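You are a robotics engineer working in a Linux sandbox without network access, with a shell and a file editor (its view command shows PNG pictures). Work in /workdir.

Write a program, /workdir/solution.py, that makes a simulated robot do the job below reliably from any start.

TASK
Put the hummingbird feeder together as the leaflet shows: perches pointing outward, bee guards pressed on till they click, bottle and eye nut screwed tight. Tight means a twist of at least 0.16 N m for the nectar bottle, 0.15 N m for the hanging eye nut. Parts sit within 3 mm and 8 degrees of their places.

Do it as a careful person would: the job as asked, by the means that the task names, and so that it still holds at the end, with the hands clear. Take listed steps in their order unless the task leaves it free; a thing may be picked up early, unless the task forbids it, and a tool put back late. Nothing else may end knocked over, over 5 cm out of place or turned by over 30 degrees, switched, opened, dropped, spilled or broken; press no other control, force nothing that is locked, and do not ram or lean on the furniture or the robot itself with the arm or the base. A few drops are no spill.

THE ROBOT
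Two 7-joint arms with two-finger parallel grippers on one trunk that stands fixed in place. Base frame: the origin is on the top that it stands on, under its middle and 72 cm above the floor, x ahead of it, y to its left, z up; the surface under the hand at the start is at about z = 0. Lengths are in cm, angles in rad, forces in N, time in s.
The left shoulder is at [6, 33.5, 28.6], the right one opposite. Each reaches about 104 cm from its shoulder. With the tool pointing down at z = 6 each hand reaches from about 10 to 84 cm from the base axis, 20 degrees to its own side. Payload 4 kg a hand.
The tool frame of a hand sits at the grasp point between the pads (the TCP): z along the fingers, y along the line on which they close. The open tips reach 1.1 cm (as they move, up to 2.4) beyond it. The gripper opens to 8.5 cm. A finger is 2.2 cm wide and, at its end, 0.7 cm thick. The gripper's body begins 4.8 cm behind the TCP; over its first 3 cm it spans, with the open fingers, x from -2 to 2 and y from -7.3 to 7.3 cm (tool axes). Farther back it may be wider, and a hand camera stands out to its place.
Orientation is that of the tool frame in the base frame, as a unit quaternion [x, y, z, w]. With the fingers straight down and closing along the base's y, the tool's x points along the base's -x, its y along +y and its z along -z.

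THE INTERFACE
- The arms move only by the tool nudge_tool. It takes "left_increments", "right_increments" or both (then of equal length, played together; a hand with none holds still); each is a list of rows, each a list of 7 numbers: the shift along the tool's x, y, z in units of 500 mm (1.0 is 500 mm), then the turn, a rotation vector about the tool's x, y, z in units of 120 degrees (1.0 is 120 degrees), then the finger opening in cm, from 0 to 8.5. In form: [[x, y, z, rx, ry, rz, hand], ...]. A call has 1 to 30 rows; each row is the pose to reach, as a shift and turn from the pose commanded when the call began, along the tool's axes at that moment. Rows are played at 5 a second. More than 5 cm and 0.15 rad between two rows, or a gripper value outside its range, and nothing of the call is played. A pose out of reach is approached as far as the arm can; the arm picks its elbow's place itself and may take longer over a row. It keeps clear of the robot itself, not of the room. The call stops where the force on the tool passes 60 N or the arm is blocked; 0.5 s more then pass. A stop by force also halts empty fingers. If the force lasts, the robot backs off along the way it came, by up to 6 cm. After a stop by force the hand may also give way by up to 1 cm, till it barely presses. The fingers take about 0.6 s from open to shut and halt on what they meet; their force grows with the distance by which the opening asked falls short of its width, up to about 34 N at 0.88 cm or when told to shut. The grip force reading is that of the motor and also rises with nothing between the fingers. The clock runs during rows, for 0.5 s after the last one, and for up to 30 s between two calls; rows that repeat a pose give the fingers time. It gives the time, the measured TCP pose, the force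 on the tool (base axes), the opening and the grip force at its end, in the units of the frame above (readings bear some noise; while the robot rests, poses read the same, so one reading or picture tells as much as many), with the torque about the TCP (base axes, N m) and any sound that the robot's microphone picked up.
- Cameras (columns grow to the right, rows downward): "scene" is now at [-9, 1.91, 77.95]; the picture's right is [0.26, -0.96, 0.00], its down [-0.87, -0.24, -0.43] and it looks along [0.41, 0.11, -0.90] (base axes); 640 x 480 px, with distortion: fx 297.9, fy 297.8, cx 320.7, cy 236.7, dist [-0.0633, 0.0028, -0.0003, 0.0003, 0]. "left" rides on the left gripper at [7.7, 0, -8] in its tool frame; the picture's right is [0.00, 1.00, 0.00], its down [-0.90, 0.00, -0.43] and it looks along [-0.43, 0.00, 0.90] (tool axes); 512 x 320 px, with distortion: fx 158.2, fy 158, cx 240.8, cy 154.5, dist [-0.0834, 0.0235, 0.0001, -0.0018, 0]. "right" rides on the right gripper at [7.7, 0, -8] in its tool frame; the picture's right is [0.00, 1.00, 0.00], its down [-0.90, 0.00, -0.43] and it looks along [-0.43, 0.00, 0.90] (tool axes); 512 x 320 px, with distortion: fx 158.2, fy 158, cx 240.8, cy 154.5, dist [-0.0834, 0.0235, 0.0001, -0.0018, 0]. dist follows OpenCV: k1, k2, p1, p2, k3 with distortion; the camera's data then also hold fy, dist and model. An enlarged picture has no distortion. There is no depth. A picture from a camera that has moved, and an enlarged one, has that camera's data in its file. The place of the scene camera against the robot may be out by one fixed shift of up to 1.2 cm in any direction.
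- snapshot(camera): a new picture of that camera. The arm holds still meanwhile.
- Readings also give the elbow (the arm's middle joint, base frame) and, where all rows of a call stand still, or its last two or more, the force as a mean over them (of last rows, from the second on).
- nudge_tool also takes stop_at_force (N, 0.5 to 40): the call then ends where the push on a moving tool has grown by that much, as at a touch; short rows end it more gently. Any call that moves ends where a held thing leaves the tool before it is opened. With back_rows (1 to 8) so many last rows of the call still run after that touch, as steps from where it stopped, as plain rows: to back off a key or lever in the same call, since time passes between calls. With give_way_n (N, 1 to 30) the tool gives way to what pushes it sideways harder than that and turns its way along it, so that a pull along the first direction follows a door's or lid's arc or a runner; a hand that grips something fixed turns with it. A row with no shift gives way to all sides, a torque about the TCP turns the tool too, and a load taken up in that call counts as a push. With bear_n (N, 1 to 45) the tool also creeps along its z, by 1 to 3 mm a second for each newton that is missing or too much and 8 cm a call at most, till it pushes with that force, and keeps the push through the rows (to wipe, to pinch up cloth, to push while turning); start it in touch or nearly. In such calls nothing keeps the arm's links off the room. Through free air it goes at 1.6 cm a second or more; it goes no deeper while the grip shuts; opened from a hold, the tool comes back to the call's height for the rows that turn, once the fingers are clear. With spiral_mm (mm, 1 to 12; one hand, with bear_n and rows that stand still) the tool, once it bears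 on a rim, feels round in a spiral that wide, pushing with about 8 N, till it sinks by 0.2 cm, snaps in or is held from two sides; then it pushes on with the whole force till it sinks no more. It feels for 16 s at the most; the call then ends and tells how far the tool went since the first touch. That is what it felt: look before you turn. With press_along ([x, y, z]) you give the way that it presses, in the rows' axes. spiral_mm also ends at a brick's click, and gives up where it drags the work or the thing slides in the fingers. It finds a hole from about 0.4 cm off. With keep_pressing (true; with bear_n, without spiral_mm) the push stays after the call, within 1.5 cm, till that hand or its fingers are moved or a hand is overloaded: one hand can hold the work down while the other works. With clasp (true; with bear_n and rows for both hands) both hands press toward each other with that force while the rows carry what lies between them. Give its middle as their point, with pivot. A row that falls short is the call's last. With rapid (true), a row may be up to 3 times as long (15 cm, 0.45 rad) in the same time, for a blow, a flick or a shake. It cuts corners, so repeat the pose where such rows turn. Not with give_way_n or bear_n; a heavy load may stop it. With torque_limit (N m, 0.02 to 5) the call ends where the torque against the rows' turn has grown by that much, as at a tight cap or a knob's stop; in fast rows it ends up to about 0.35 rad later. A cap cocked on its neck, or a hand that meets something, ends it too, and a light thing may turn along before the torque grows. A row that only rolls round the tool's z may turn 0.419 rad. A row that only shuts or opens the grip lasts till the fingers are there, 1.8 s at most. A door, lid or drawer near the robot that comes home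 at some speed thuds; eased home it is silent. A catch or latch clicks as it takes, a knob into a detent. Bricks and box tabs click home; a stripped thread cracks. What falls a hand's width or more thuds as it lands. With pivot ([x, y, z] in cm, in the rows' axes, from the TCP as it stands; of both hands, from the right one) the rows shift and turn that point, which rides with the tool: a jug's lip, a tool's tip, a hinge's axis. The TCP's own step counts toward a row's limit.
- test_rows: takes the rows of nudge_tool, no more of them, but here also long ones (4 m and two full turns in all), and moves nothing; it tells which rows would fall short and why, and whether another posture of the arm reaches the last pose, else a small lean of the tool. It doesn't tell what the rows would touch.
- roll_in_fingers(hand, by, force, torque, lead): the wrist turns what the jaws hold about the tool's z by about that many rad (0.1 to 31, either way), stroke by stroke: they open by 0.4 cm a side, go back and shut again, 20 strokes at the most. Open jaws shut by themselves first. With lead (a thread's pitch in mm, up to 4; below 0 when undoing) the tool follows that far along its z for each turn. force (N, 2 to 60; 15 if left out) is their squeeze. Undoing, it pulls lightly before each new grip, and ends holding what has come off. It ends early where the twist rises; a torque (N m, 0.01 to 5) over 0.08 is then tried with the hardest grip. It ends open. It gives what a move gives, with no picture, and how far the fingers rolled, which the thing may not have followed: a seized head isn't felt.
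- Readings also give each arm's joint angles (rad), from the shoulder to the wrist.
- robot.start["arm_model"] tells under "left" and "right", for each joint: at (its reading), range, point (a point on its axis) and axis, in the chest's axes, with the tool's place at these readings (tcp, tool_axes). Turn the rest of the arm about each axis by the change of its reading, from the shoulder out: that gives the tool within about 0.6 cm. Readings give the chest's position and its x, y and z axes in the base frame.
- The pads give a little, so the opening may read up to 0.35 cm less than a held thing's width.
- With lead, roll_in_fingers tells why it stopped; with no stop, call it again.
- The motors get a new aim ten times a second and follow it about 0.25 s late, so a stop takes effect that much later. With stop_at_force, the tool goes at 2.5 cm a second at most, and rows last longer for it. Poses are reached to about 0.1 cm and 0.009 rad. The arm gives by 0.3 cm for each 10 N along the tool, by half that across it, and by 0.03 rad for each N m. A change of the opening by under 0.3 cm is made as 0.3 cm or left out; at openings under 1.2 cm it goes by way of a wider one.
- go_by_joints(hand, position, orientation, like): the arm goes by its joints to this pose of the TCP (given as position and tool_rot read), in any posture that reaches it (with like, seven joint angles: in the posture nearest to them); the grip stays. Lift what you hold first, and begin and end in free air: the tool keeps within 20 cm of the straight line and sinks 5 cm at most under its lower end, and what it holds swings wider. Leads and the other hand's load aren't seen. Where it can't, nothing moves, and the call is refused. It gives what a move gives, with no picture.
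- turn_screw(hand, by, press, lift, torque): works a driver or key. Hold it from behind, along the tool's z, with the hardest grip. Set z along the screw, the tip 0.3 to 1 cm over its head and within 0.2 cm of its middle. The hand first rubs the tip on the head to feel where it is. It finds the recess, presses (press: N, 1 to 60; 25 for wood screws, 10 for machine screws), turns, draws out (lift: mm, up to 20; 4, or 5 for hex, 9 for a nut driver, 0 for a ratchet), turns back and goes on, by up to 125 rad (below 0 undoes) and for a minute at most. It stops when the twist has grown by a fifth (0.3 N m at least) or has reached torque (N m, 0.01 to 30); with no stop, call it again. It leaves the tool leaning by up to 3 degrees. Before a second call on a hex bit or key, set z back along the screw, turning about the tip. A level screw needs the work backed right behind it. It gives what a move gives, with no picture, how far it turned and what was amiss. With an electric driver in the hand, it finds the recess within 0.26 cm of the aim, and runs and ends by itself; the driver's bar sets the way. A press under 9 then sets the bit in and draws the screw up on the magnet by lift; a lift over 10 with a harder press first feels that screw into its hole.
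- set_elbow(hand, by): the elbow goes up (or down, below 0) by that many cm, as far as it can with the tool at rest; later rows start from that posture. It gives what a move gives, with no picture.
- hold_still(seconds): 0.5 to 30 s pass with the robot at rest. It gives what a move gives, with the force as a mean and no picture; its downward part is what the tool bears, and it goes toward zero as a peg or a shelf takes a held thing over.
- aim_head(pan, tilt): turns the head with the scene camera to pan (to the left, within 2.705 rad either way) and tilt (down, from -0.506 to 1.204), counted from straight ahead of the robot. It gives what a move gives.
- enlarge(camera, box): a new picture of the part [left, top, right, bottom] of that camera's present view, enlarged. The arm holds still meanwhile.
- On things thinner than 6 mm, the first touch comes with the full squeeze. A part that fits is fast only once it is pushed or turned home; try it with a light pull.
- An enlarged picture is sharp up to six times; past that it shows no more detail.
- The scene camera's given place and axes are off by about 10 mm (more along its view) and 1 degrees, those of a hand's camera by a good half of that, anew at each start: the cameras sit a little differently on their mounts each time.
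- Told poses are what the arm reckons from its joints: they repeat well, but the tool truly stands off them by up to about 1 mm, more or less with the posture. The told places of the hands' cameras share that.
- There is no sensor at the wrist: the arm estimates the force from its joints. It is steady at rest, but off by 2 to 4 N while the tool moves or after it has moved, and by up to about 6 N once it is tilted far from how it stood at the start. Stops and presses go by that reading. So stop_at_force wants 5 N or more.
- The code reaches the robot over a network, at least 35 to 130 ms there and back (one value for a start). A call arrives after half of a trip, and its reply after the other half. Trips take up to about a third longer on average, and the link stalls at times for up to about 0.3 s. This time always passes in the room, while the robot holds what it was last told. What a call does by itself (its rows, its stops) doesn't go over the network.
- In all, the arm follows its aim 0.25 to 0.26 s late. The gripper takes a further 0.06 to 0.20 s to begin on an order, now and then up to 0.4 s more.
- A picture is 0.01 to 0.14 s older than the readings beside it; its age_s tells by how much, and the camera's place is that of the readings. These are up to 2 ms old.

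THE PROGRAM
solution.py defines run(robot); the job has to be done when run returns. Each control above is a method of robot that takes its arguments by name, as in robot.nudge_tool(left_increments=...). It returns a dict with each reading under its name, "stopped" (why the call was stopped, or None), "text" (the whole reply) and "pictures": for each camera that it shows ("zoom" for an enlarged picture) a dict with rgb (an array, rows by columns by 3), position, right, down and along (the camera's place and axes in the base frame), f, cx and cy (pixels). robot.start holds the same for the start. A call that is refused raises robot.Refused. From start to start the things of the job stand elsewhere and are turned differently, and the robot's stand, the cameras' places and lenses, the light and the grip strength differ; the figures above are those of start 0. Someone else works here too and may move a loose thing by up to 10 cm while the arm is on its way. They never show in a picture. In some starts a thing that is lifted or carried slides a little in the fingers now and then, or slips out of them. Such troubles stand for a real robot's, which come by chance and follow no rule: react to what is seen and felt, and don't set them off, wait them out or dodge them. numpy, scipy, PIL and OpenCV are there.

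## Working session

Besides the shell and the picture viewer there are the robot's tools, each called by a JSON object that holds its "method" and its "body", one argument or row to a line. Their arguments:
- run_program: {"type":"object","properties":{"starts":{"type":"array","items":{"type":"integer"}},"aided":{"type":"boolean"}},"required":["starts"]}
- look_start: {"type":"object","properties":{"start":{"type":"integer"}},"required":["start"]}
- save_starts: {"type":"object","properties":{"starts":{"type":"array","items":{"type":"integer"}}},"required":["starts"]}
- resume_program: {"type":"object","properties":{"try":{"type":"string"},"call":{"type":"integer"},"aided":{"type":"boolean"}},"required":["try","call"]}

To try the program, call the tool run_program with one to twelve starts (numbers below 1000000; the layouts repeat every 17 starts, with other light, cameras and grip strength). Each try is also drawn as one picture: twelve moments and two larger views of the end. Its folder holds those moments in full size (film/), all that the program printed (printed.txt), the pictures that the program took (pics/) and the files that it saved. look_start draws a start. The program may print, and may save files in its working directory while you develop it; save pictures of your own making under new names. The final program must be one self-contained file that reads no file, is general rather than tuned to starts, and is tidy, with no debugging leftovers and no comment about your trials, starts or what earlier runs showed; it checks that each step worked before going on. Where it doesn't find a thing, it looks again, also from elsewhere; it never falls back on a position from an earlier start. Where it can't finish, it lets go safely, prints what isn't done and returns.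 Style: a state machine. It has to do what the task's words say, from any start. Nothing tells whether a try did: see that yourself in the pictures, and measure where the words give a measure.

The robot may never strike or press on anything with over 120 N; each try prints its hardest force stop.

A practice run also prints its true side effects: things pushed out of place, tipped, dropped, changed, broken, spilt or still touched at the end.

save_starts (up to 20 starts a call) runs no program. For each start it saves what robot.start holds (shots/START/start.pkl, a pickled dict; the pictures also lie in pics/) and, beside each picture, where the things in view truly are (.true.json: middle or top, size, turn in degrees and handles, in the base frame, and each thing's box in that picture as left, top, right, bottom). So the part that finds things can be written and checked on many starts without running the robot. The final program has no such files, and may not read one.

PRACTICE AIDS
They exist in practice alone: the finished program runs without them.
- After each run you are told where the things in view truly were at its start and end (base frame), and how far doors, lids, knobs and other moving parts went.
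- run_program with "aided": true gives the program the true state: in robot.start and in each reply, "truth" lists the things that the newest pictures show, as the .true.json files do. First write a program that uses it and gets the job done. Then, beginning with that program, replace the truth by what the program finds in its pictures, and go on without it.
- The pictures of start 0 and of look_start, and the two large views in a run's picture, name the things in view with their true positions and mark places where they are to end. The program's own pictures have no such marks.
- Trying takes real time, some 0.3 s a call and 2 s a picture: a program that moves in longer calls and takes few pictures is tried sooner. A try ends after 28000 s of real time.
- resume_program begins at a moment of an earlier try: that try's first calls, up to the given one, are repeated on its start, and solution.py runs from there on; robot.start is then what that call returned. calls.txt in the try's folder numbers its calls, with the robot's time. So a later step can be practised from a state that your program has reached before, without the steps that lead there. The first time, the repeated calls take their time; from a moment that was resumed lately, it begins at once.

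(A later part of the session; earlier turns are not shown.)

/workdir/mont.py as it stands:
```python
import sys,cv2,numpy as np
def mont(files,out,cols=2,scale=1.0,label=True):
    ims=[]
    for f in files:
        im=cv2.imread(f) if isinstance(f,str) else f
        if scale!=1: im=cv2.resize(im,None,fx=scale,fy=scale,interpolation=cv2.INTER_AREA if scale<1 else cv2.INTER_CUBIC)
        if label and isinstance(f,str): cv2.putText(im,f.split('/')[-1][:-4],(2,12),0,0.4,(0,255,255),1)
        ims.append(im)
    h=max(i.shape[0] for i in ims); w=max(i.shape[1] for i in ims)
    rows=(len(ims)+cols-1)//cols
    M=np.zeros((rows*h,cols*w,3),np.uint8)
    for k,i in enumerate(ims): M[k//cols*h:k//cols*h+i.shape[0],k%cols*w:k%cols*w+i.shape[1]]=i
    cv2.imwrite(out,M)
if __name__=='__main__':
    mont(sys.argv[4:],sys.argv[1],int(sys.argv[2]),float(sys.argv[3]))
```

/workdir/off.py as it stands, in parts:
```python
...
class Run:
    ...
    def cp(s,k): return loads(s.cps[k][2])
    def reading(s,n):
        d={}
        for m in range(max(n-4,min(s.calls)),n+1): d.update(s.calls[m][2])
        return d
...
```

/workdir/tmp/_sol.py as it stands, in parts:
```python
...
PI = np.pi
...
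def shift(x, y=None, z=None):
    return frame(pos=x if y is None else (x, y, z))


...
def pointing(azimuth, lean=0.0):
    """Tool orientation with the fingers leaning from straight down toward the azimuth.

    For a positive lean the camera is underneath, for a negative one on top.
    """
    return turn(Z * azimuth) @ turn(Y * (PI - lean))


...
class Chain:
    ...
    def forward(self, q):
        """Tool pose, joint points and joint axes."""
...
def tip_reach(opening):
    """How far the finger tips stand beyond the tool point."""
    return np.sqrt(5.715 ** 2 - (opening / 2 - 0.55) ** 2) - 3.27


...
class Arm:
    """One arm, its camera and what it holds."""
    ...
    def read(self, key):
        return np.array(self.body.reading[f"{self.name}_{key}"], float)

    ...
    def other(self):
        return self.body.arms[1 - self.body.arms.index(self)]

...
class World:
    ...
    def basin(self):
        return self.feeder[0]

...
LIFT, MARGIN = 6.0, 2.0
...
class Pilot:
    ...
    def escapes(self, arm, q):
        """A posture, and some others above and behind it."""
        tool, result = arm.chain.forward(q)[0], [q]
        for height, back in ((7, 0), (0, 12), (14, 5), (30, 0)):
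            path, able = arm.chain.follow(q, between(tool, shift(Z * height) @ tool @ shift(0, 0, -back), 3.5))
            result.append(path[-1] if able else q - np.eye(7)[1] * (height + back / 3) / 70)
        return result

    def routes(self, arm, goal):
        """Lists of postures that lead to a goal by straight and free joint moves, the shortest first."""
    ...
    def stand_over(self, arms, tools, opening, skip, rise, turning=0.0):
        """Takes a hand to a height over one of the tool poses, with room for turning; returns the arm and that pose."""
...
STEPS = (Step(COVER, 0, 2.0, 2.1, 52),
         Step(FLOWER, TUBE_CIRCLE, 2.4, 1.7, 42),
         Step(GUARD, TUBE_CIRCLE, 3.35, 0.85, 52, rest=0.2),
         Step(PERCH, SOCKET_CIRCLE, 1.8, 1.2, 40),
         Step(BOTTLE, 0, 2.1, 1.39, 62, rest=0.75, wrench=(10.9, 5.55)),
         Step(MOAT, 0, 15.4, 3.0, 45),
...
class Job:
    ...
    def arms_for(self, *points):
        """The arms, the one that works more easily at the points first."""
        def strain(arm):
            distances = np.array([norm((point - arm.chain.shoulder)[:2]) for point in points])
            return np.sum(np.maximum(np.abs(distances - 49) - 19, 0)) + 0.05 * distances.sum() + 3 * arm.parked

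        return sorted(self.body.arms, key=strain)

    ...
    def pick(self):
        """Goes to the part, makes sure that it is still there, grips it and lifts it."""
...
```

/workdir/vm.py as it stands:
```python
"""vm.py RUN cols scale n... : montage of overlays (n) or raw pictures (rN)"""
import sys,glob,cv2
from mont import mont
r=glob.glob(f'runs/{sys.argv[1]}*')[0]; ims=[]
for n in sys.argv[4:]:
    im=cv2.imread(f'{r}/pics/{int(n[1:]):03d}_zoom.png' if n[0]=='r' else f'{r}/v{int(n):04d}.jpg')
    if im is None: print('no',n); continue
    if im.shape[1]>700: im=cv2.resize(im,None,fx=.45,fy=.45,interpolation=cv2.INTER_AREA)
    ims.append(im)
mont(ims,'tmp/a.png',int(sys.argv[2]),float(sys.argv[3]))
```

View /workdir/runs/014_start13/film.png

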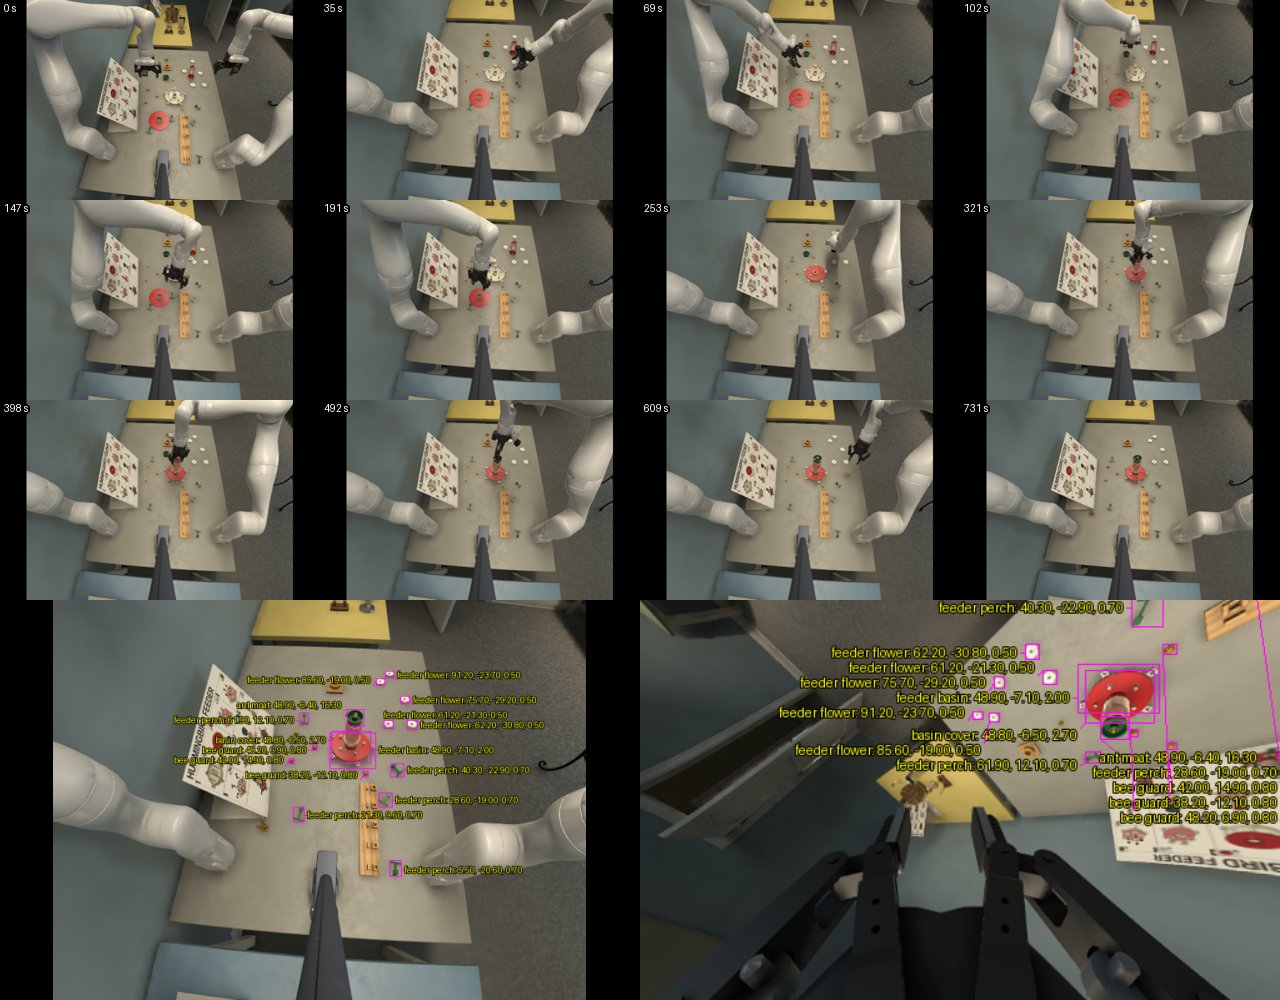

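```bash
cd /workdir && cat > tmp/t2.py <<'EOF'
exec(open('off.py').read())
def probe(name,k,n,state=None):
    R=Run(name); job=R.cp(k); job.body.reading.update(R.reading(n))
    return R,job
R,job=probe('014_start0',24,123)
for n in range(118,126):
    nm,k,r=R.calls[n]; print(n,nm,k.get('hand'),np.array(r['left_joint angles']),r['left_position'],r['left_grip_width'],np.array(r['right_joint angles']))
P=job.pilot; arm=job.body.arms[0]; part=job.part
tips,width=STEPS[4].wrench
above = shift(0, 0, tips + tip_reach(width)) @ pointing(PI / 2)
tools = [part.pose @ twin @ above for twin in part.kind.twins]
class Stop(Exception): pass
def go(arm,goal): raise Stop(arm,goal)
P.go=go; Arm.grip=lambda s,o:None
try: P.stand_over(job.arms_for(part.middle),tools,7.6,[part],8,PI+.3)
except Stop as e: arm,goal=e.args
print(arm.name,arm.q,goal,arm.width)
room=lambda q:P.room(arm,q,arm.width,arm.cargo,limit=MARGIN+.1,other=arm.other.q,floor=.28)
print(room(np.array([arm.q,goal])))
for e in (arm.q,goal):
    for q in P.escapes(arm,e):
        qs=np.linspace(e,q,8); print(q,room(qs))
print(next(P.routes(arm,goal),None))
EOF
OMP_NUM_THREADS=1 python tmp/t2.py
```

```text
Traceback (most recent call last):
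  File "/workdir/tmp/t2.py", line 7, in <module>
    nm,k,r=R.calls[n]; print(n,nm,k.get('hand'),np.array(r['left_joint angles']),r['left_position'],r['left_grip_width'],np.array(r['right_joint angles']))
                                                         ~^^^^^^^^^^^^^^^^^^^^^
KeyError: 'left_joint angles'
```

```bash
cd /workdir && sed -i "s/nm,k,r=R.calls\[n\]; print/nm,k,_=R.calls[n]; r=R.reading(n); print/" tmp/t2.py && OMP_NUM_THREADS=1 python tmp/t2.py
```

```text
118 enlarge None [ 1.35  0.39 -0.1   2.21  0.7   1.12  0.47] [25.86, 14.88, 17.38] 7.41 [ 0.01 -0.1   0.01  1.   -0.    1.5  -0.78]
119 enlarge None [ 1.35  0.39 -0.1   2.21  0.7   1.12  0.47] [25.86, 14.88, 17.38] 7.41 [ 0.01 -0.1   0.01  1.   -0.    1.5  -0.78]
120 nudge_tool None [ 1.35  0.39 -0.1   2.21  0.7   1.12  0.47] [25.86, 14.88, 17.38] 7.72 [ 0.01 -0.1   0.01  1.   -0.    1.5  -0.78]
121 go_by_joints left [ 1.32  0.23 -0.13  2.12  0.63  1.32  0.64] [25.79, 14.88, 24.36] 7.72 [ 0.01 -0.1   0.01  1.   -0.    1.5  -0.78]
122 go_by_joints left [ 0.78  0.01  0.18  2.1  -0.01  1.04 -0.29] [28.68, 17.29, 23.7] 7.72 [ 0.01 -0.1   0.01  1.   -0.    1.5  -0.78]
123 go_by_joints left [ 0.78  0.01  0.18  2.1  -0.01  1.04 -0.29] [28.65, 17.28, 23.7] 7.72 [ 0.01 -0.1   0.01  1.   -0.    1.5  -0.78]
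124 go_by_joints left [ 0.78  0.01  0.18  2.1  -0.01  1.04 -0.29] [28.65, 17.28, 23.7] 7.72 [ 0.01 -0.1   0.01  1.   -0.    1.5  -0.78]
125 hold_still None [ 0.78  0.01  0.18  2.1  -0.01  1.04 -0.29] [28.65, 17.28, 23.7] 7.72 [ 0.01 -0.1   0.01  1.   -0.    1.5  -0.78]
left [ 0.78  0.01  0.18  2.1  -0.01  1.04 -0.29] [ 0.61  0.01  0.01  2.09 -0.    1.04 -0.29] 7.7
[2.1 2.1]
[ 0.78  0.01  0.18  2.1  -0.01  1.04 -0.29] [2.1 2.1 2.1 2.1 2.1 2.1 2.1 2.1]
[ 0.79 -0.07  0.18  1.92  0.01  1.28 -0.31] [2.1 2.1 2.1 2.1 2.1 2.1 2.1 2.1]
[ 0.79 -0.09  0.17  1.78  0.01  1.45 -0.31] [2.1 2.1 2.1 2.1 2.1 2.1 2.1 2.1]
[ 0.8  -0.09  0.17  1.56  0.01  1.67 -0.32] [2.1 2.1 2.1 2.1 2.1 2.1 2.1 2.1]
[ 0.78 -0.42  0.18  2.1  -0.01  1.04 -0.29] [2.1 2.1 2.1 2.1 2.1 2.1 2.1 2.1]
[ 0.61  0.01  0.01  2.09 -0.    1.04 -0.29] [2.1 2.1 2.1 2.1 2.1 2.1 2.1 2.1]
[ 0.61 -0.06  0.01  1.92 -0.    1.29 -0.29] [2.1 2.1 2.1 2.1 2.1 2.1 2.1 2.1]
[ 0.61 -0.09  0.01  1.78 -0.    1.45 -0.29] [2.1 2.1 2.1 2.1 2.1 2.1 2.1 2.1]
[ 0.61 -0.09  0.01  1.56 -0.    1.67 -0.3 ] [2.1 2.1 2.1 2.1 2.1 2.1 2.1 2.1]
[ 0.61 -0.42  0.01  2.09 -0.    1.04 -0.29] [2.1 2.1 2.1 2.1 2.1 2.1 2.1 2.1]
[array([ 0.78,  0.01,  0.18,  2.1 , -0.01,  1.04, -0.29]), array([ 0.61,  0.01,  0.01,  2.09, -0.  ,  1.04, -0.29])]
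```

```bash
cd /workdir && cat > tmp/t2.py <<'EOF'
exec(open('off.py').read())
def probe(name,k,n,state=None):
    R=Run(name); job=R.cp(k); job.body.reading.update(R.reading(n))
    return R,job
def why(P,arm,goal):
    print(arm.name,arm.q,goal,arm.width)
    room=lambda q:P.room(arm,q,arm.width,arm.cargo,limit=MARGIN+.1,other=arm.other.q,floor=.28)
    print(room(np.array([arm.q,goal])))
    for e in (arm.q,goal):
        for q in P.escapes(arm,e):
            qs=np.linspace(e,q,8); print(q,room(qs),arm.chain.forward(q)[0][:3,3])
    print(next(P.routes(arm,goal),None))
R,job=probe('014_start2',49,312)
why(job.pilot,job.plan.arm,job.plan.pick.backed); print(job.world.basin.middle)
for n in range(311,316):
    nm,k,_=R.calls[n]; r=R.reading(n); print(n,nm,k.get('hand'),np.array(r['left_joint angles']),r['left_position'],r['left_grip_width'],np.array(r['right_joint angles']),r['right_position'])
EOF
OMP_NUM_THREADS=1 python tmp/t2.py; tail -12 runs/014_start13/log.txt | cut -c1-130; python vm.py 014_start2 2 1 310 311 315 318
```

```text
left [ 1.18  0.87 -0.    0.99 -0.07  1.13 -2.73] [ 1.7   1.11 -0.03  1.45  1.38  1.08 -2.49] 4.6
[2.1  0.65]
[ 1.18  0.87 -0.    0.99 -0.07  1.13 -2.73] [2.1 2.1 2.1 2.1 2.1 2.1 2.1 2.1] [ 29.77 -29.83  16.38]
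[ 1.18  0.83  0.    0.84 -0.06  1.31 -2.74] [2.1 2.1 2.1 2.1 2.1 2.1 2.1 2.1] [ 29.77 -29.83  23.38]
[ 1.17  0.76 -0.    0.82 -0.06  1.4  -2.74] [2.1 2.1 2.1 2.1 2.1 2.1 2.1 2.1] [ 29.73 -27.8   28.2 ]
[ 1.18  0.84  0.01  0.43 -0.07  1.71 -2.76] [2.1 2.1 2.1 2.1 2.1 2.1 2.1 2.1] [ 29.75 -28.98  35.3 ]
[ 1.18  0.44 -0.    0.99 -0.07  1.13 -2.73] [2.1 2.1 2.1 2.1 2.1 2.1 2.1 2.1] [ 29.39 -28.9   45.39]
[ 1.7   1.11 -0.03  1.45  1.38  1.08 -2.49] [0.65 0.65 0.65 0.65 0.65 0.65 0.65 0.65] [ 23.83 -28.38   4.97]
[ 1.68  0.98 -0.05  1.48  1.33  1.11 -2.37] [0.65 0.56 0.57 0.39 0.16 0.06 0.02 0.02] [ 23.83 -28.38  11.97]
[ 1.84  0.99 -0.1   1.49  1.24  1.25 -2.45] [ 0.65  0.18 -0.63 -1.37 -1.68 -2.19 -2.56 -2.15] [ 13.89 -25.59  11.09]
[ 1.73  0.81 -0.1   1.46  1.23  1.25 -2.21] [ 0.65  0.08 -0.96 -1.16 -2.02 -2.4  -1.82 -1.17] [ 19.69 -27.22  21.52]
[ 1.65  0.66 -0.12  1.29  1.16  1.33 -1.86] [ 0.65 -0.52 -1.53 -2.55 -2.64 -1.12 -1.74 -0.52] [ 23.83 -28.38  34.97]
None
[37.41 20.28  2.03]
311 enlarge None [ 1.18  0.87 -0.    0.99 -0.07  1.13 -2.73] [29.65, -29.93, 16.36] 7.15 [ 0.   -0.1   0.01  1.   -0.01  1.5  -0.39] [47.36, -32.81, 67.16]
312 nudge_tool None [ 1.18  0.87 -0.    0.99 -0.07  1.13 -2.73] [29.65, -29.93, 16.37] 4.64 [ 0.   -0.1   0.01  1.   -0.01  1.5  -0.39] [47.36, -32.81, 67.16]
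313 go_by_joints left [ 1.6   0.71  0.01  1.68  0.94  0.66 -1.81] [20.16, -24.57, 12.01] 4.64 [ 0.   -0.1   0.01  1.   -0.01  1.5  -0.39] [47.36, -32.81, 67.16]
314 hold_still None [ 1.6   0.71  0.01  1.69  0.94  0.65 -1.81] [20.18, -24.51, 11.93] 4.64 [ 0.   -0.1   0.01  1.   -0.01  1.5  -0.39] [47.37, -32.81, 67.16]
315 enlarge None [ 1.6   0.71  0.01  1.69  0.94  0.65 -1.81] [20.18, -24.51, 11.93] 4.64 [ 0.   -0.1   0.01  1.   -0.01  1.5  -0.39] [47.37, -32.81, 67.16]
   transfer right aside 0 0 0.08 None
   transfer left aside 0 0 0.04 None
   transfer right aside 0 0 0.22 lean 1>1 w 2.37 open 4.2 4.2 to [27.85 -1.52  1.48] tilt 109
[68] #388 t=718 cpu=131 w=1171 pick 
   389 nudge_tool  {'hardest press of base, trunk or arm so far': '61 N', 'stops so far': 1}
   390 go_by_joints  {'hardest press of base, trunk or arm so far': '61 N', 'stops so far': 1}
TROUBLE the right arm finds no way to its goal
[69] #390 t=722 cpu=133 w=1176 give_up 
   391 go_by_joints  {'hardest press of base, trunk or arm so far': '61 N', 'stops so far': 1}
   392 go_by_joints  {'hardest press of base, trunk or arm so far': '61 N', 'stops so far': 1}
   393 go_by_joints  {'hardest press of base, trunk or arm so far': '61 N', 'stops so far': 1}
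[70] #393 t=731 cpu=133 w=1183 end 
```

View /workdir/tmp/a.png

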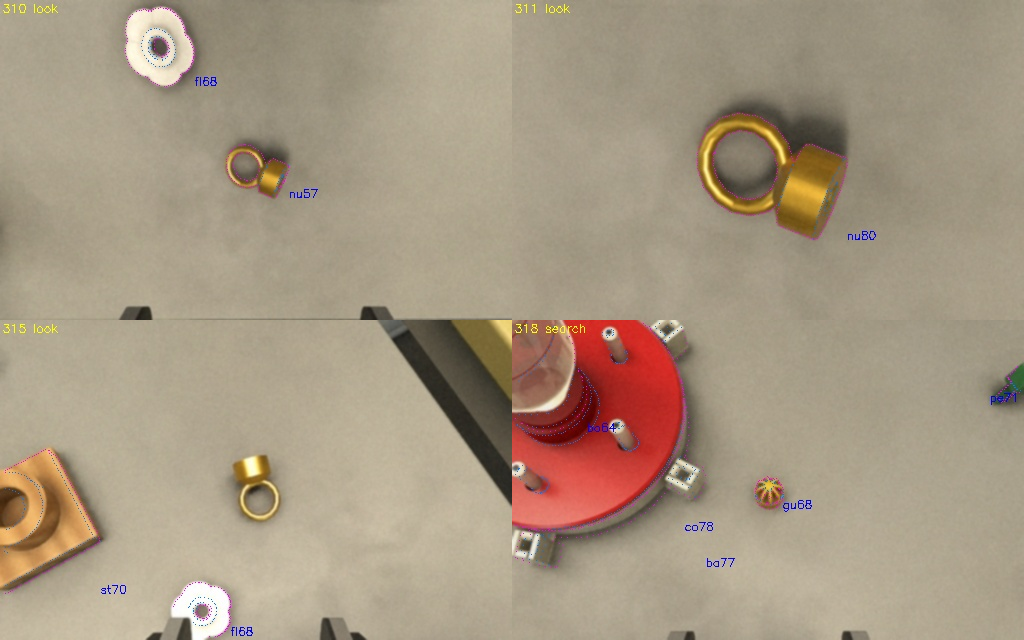

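```bash
cd /workdir && cat src/f_finding.py | sed -n 1,235p
```

```text
# ---------------------------------------------------------------- finding things

GOOD = 0.45


def stitch(tiles, size=(1920, 1440)):
    """One picture made of enlarged parts of the same view, the middle one in the middle of the list."""
    def lens(picture):
        return np.array([[picture["f"], 0, picture["cx"]], [0, picture["f"], picture["cy"]], [0, 0, 1]])

    whole = dict(tiles[len(tiles) // 2], cx=size[0] / 2, cy=size[1] / 2, rgb=np.zeros((*size[::-1], 3), np.uint8))
    for tile in tiles:
        mapping = lens(whole) @ told_pose(whole)[:3, :3].T @ told_pose(tile)[:3, :3] @ np.linalg.inv(lens(tile))
        part = cv2.warpPerspective(np.ascontiguousarray(tile["rgb"]), mapping, size, borderMode=cv2.BORDER_REPLICATE)
        filled = cv2.warpPerspective(np.ones(tile["rgb"].shape[:2], np.uint8), mapping, size) > 0
        shared = filled & whole["rgb"].any(axis=2)
        gain = np.median((whole["rgb"][shared] + 1.0) / (part[shared] + 1.0)) if shared.sum() > 500 else 1.0
        whole["rgb"][filled] = np.clip(part[filled] * gain, 1, 255)
    return whole


def polygon(corners, step):
    """Points along a closed line, and its directions there."""
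    corners = np.asarray(corners, float)
    sides = np.roll(corners, -1, axis=0) - corners
    counts = np.ceil(norm(sides) / step).astype(int)
    points = [corner + np.outer((np.arange(n) + 0.5) / n, side) for corner, side, n in zip(corners, sides, counts)]
    return np.vstack(points), np.repeat(unit(sides), counts, axis=0)


def circle(radius, height, count=40):
    return [(radius * np.cos(a), radius * np.sin(a), height) for a in np.arange(count) * 2 * PI / count]


def grid(middle, reach, step):
    """Points on the table about a middle."""
    steps = np.arange(-reach, reach + step / 2, step)
    return np.array([(middle[0] + x, middle[1] + y, 0.0) for x in steps for y in steps])


def vote(view, line, spots, yaws, shrink, apart=5.0, count=4):
    """The poses on the table at which a line of edges agrees best with the picture."""
    field = np.pad(view.field(shrink) * np.isinf(view.depth[::shrink, ::shrink, None]), ((1, 1), (1, 1), (0, 0)))
    scores = np.zeros((len(yaws), len(spots)))
    offsets = (spots @ view.pose[:3, :3]).astype(np.float32)
    for row, yaw in zip(scores, yaws):
        points = view.local(carry(turn(Z * yaw), line[0])).astype(np.float32)
        for point, way in zip(points, carry(turn(Z * yaw), line[1]) @ view.pose[:3, :3]):
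            local = offsets + point
            cells = np.clip(view.pixels(local) / shrink + 1.5, 0, np.array(field.shape[1::-1]) - 1).astype(int)
            nx, ny = local[:, 1] * way[2] - local[:, 2] * way[1], local[:, 2] * way[0] - local[:, 0] * way[2]
            fx, fy = field[cells[:, 1], cells[:, 0]].T
            row += (fx * (nx * nx - ny * ny) + fy * 2 * nx * ny) / (nx * nx + ny * ny + 1e-9)
    poses = []
    while len(poses) < count and scores.max() > 0:
        yaw, spot = np.unravel_index(scores.argmax(), scores.shape)
        poses.append(shift(spots[spot]) @ turn(Z * yaws[yaw]))
        scores[:, norm(spots - spots[spot]) < apart] = 0
    return poses


def reaches_for(view, thing, doubt):
    """Search widths in pixels for a fit that starts up to `doubt` cm off."""
    scale = view.scale(thing.middle)
    return np.geomspace(max(doubt * scale, 2.0), max(0.03 * scale, 1.2), 4 if doubt * scale > 4 else 3)


def best_spin(view, thing, others, reach=0.4):
    """Turns a thing about its own z axis, and slides it, to where its edges agree best."""
    start, tried = thing.pose, []
    count = int(np.clip(thing.kind.period * thing.solid.radius / 0.35, 5, 16))
    for spin in wrap(np.arange(count) * thing.kind.period / count, thing.kind.period):
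        thing.pose = start @ turn(Z * spin)
        tried.append((slide(view, thing, reach, others), thing.pose))
    thing.pose = max(tried, key=lambda pair: pair[0])[1]


def find_table(view):
    corners = np.array([(-1, -1, 0), (1, -1, 0), (1, 1, 0), (-1, 1, 0)]) * np.r_[TABLE_SIZE / 2, 0]
    spots = grid((25, 0), 60, 2.5)
    spots = spots[(norm(spots) < 62) & (spots[:, 0] > -10)]
    coarse = view.around(view.on_level(view.size / 2, 0), 999, 3)
    tones = np.dstack(hues(coarse.rgb))

    def tones_at(points):
        return sample(tones, coarse.project(points[coarse.open_to(points)])[None])[0]

    grey = np.median(tones_at(grid((25, 0), 20, 2)), axis=0)
    tables = [Thing(TABLE, pose, 3.0) for pose in vote(view, polygon(corners, 7), spots, np.arange(0, PI, 2 * DEG), 12, count=6)]
    for table in tables:
        fit([table.expect((3, 3, 0.02, 0.001, 0.001, 0.1))], [coarse], (6, 4, 3))
        border = tones_at(np.vstack([carry(table.pose, polygon(corners - inset * np.sign(corners), 2)[0]) for inset in (3, 6)]))
        table.score *= table.seen * np.mean((np.abs(border - grey) < (0.07, 0.07, 0.6)).all(axis=1)) ** 3
    return max(tables, key=lambda table: table.score, default=None)


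def on_table(table, points, margin=0.0):
    return (np.abs(carry(inverse(table.pose), points)[..., :2]) < TABLE_SIZE / 2 - margin).all(axis=-1)


def find_leaflet(view, table):
    sheet = carry(SHEET, [(0, -21.2, 0), (0, 21.2, 0), (0, 21.2, 30.3), (0, -21.2, 30.3)])
    spots = grid(table.middle, 76, 1.5)
    spots = spots[on_table(table, spots, 8)]
    coarse = view.around(table.middle, 999, 4)
    found = []
    for back in heading(table.pose) + np.array([PI / 2, -PI / 2]):
        for pose in vote(view, polygon(sheet, 4), spots, back + np.arange(-45, 46, 3) * DEG, 9, count=3):
            found.append(Thing(LEAFLET, pose, 3.0))
            fit([found[-1].expect((3, 3, 0.02, 0.001, 0.001, 0.2))], [coarse], (6, 4, 2))
    printed = np.maximum(coarse.stain("red"), coarse.stain("green"))
    found = [thing for thing in found if printed[coarse.silhouette(shapes([thing]))].sum() > 100]
    return max(found, key=lambda thing: thing.score * thing.seen, default=None)


def find_basin(view, spots, others=(), riders=()):
    """The basin, standing at one of the spots on the table; riders are (kind, pose in its frame) pairs."""
    rim = polygon(circle(7.2, 2.35) if riders else circle(6.82, 2.0), 2)
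    scale = view.scale(spots.mean(axis=0))
    found = []
    for pose in vote(view, rim, spots, [0.0], int(np.clip(0.5 * scale, 2, 14))):
        basin = Thing(BASIN, pose)
        near = view.around(basin.middle, 12, 14)
        best_spin(near, basin, [*others, *(Thing(kind, pose @ seat) for kind, seat in riders if not seat[:2, 3].any())], 0.8)
        tops = [Thing(kind, basin.pose @ seat) for kind, seat in riders[:1]]
        fit([basin.expect(FLAT)], [near], reaches_for(near, basin, 0.3), others, riders=tops)
        basin.score = np.mean([thing.score * min(2 * thing.seen, 1) for thing in (basin, *tops)])
        found.append(basin)
    return max(found, key=lambda thing: thing.score, default=None)


def sight_basin(view, basin):
    """The bare basin's pose as one view alone shows it, not far from where it was."""
    found, trials = find_basin(view, grid(basin.middle, 6, 0.4)), []
    if not found:
        raise Trouble("the basin is no longer where it was")
    for depth in (0, -1, 1):
        trials.append(Thing(BASIN, shift(depth * unit(found.middle - view.pose[:3, 3])) @ found.pose))
        fit([trials[-1].expect(FREE)], [view], (5, 3, 2, 1.2))
        if trials[-1].score > 0.7:
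            break
    return BASIN.twin_near(max(trials, key=lambda trial: trial.score).pose, basin.pose)


def calibrate_eye(eye, views, poses, basin):
    """Fits a camera's correction and the basin's pose to views and what each shows; tells whether they agree."""
    for attempt in range(4):
        basin.pose = align_eye(eye, views, [sight_basin(view, basin) for view in views] if attempt else poses, BASIN.solid)
        fit([basin.expect(FLAT)], views, (4, 2, 1.2), eyes=[eye])
        if basin.score > 0.68:
            break
    return basin.score > 0.55


def unexplained(view, colour, things):
    """The stain of a colour that none of the things accounts for, and the pixels that tell nothing."""
    rim = 1 + 0.2 * view.scale(view.on_level(view.size / 2, 0))
    painted = [(solid, thing.pose) for thing in things for paint, solid in thing.kind.paints if paint == colour]
    robot = np.isfinite(view.depth) | view.silhouette(view.screens, rim)
    taken = view.silhouette(painted, rim) | (robot & (colour == "white"))
    tall = [thing for thing in things if thing.kind not in (COVER, RACK, STAND, BASIN)]
    return view.stain(colour) * ~taken, taken | robot | view.silhouette(shapes(tall))


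def shadows(view, kind, spot, reach, others):
    """Poses about a spot whose silhouettes cover most of the unexplained stain, the likeliest first."""
    size = kind.solid.radius
    near = view.around(spot, size + reach + 1, min(14 / size, 0.8 / kind.spacing))
    stain, blank = (cv2.resize(np.float32(image), tuple(near.size), interpolation=cv2.INTER_AREA)
                    for image in unexplained(view.around(spot, size + reach + 1, 16), kind.colour, others))
    worth = np.where(blank > 0.5, 1.2 * stain - 0.2, 2 * stain - 1 + 0.4 * (kind is MOAT))
    half, span = int(1.25 * size * near.scale(spot)) + 2, int(reach * near.scale(spot)) + 1
    corner = np.rint(near.project(spot)).astype(int) - half - span
    cells = np.stack(np.meshgrid(*[np.arange(2 * (half + span) + 1)] * 2), -1) + corner
    worth = cv2.remap(worth, np.float32(cells), None, cv2.INTER_NEAREST, borderValue=-0.1)
    windows = np.lib.stride_tricks.sliding_window_view(worth, (2 * half + 1,) * 2).reshape((2 * span + 1) ** 2, -1)
    middles = carry(kind.attitudes, [kind.solid.middle])[:, 0]
    poses = kind.attitudes.copy()
    poses[:, :3, 3] += near.on_level(near.project(spot), middles[:, 2:]) - middles
    lens = np.column_stack([near.focal * np.eye(3, 2), np.r_[near.centre - near.project(spot) + half + 0.5, 1]])
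    cameras = np.float32(lens @ (inverse(near.pose) @ poses)[:, :3])
    cloud = np.float32(np.vstack([kind.solid.cloud.T, np.ones(len(kind.solid.cloud))]))
    stamps = np.zeros((len(poses), (2 * half + 1) ** 2), np.float32)
    for batch in np.array_split(np.arange(len(poses)), len(poses) // 100 + 1):
        rays = cameras[batch] @ cloud
        marks = np.clip(rays[:, :2] / np.maximum(rays[:, 2:], 1), 0, 2 * half).astype(np.int32)
        stamps[batch[:, None], marks[:, 1] * (2 * half + 1) + marks[:, 0]] = 1
    scores = stamps @ windows.T
    moves = np.column_stack(np.divmod(scores.argmax(axis=1), 2 * span + 1)[::-1]) - span
    places, scores = near.on_level(corner + half + span + moves, middles[:, 2:]), scores.max(axis=1)
    likely = scores > np.maximum(0.6 * scores.max(), 0.1 * stamps.sum(axis=1))
    return [(shift(places[k] - middles[k]) @ kind.attitudes[k], kind.ranks[k]) for k in np.argsort(-scores) if likely[k]]


def filled(view, thing, others):
    """How well a thing's silhouette and the stain of its colour agree."""
    near = view.around(thing.middle, thing.solid.radius + 1, 16)
    stain, blank = unexplained(near, thing.kind.colour, others)
    inside = near.silhouette([(thing.solid, thing.pose)])
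    about = cv2.dilate(np.uint8(inside), np.ones((2 * int(0.5 * near.scale(thing.middle)) + 1,) * 2, np.uint8)) > 0
    telling = inside & (~blank | (stain > 0.5))
    return stain[telling].sum() / (max(telling.sum(), 0.6 * inside.sum()) + 0.5 * stain[about & ~inside].sum() + 4)


def rate(view, thing, others):
    """How well a fitted thing explains a view, from 0 to 1."""
    colour = filled(view, thing, others) if view.open_to(thing.middle) else 0.0
    return thing.score * min(1.0, colour / 0.7) * min(1.0, thing.seen / 0.4)


def neighbours(things, point, reach):
    return [thing for thing in things if norm(thing.middle - point) < reach + thing.solid.radius]


def varied(hints, kind, count):
    """The likeliest of the hints that differ from each other, beginning with the ways of lying at rest."""
    long_axis = X if kind.period > PI else Z
    firsts = [hint for rank in (USUAL, RESTING) for hint in [hint for hint in hints if hint[1] == rank][:1]]
    chosen = []
    for pose, rank in firsts + hints[:300]:
        if len(chosen) < count and all(
                angle(pose[2, :3], other[2, :3]) + angle(pose[:3, :3] @ long_axis, other[:3, :3] @ long_axis) > 0.6
                for other, _ in chosen):
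            chosen.append((pose, rank))
    return chosen


def readings(view, kind, spot, reach, others, guesses=(), tries=4):
    """Things of a kind, in different attitudes, that might explain a view about a spot; their scores tell how well."""
    size = kind.solid.radius
    others = neighbours(others, spot, size + reach + 8)
    hints = varied(shadows(view, kind, spot, reach, others), kind, tries)
    view = view.around(spot, size + reach + 1.5, 24 if size < 4 else 12)
    for pose, rank in hints[:1] + [(guess, LEANING) for guess in guesses] + hints[1:]:
```

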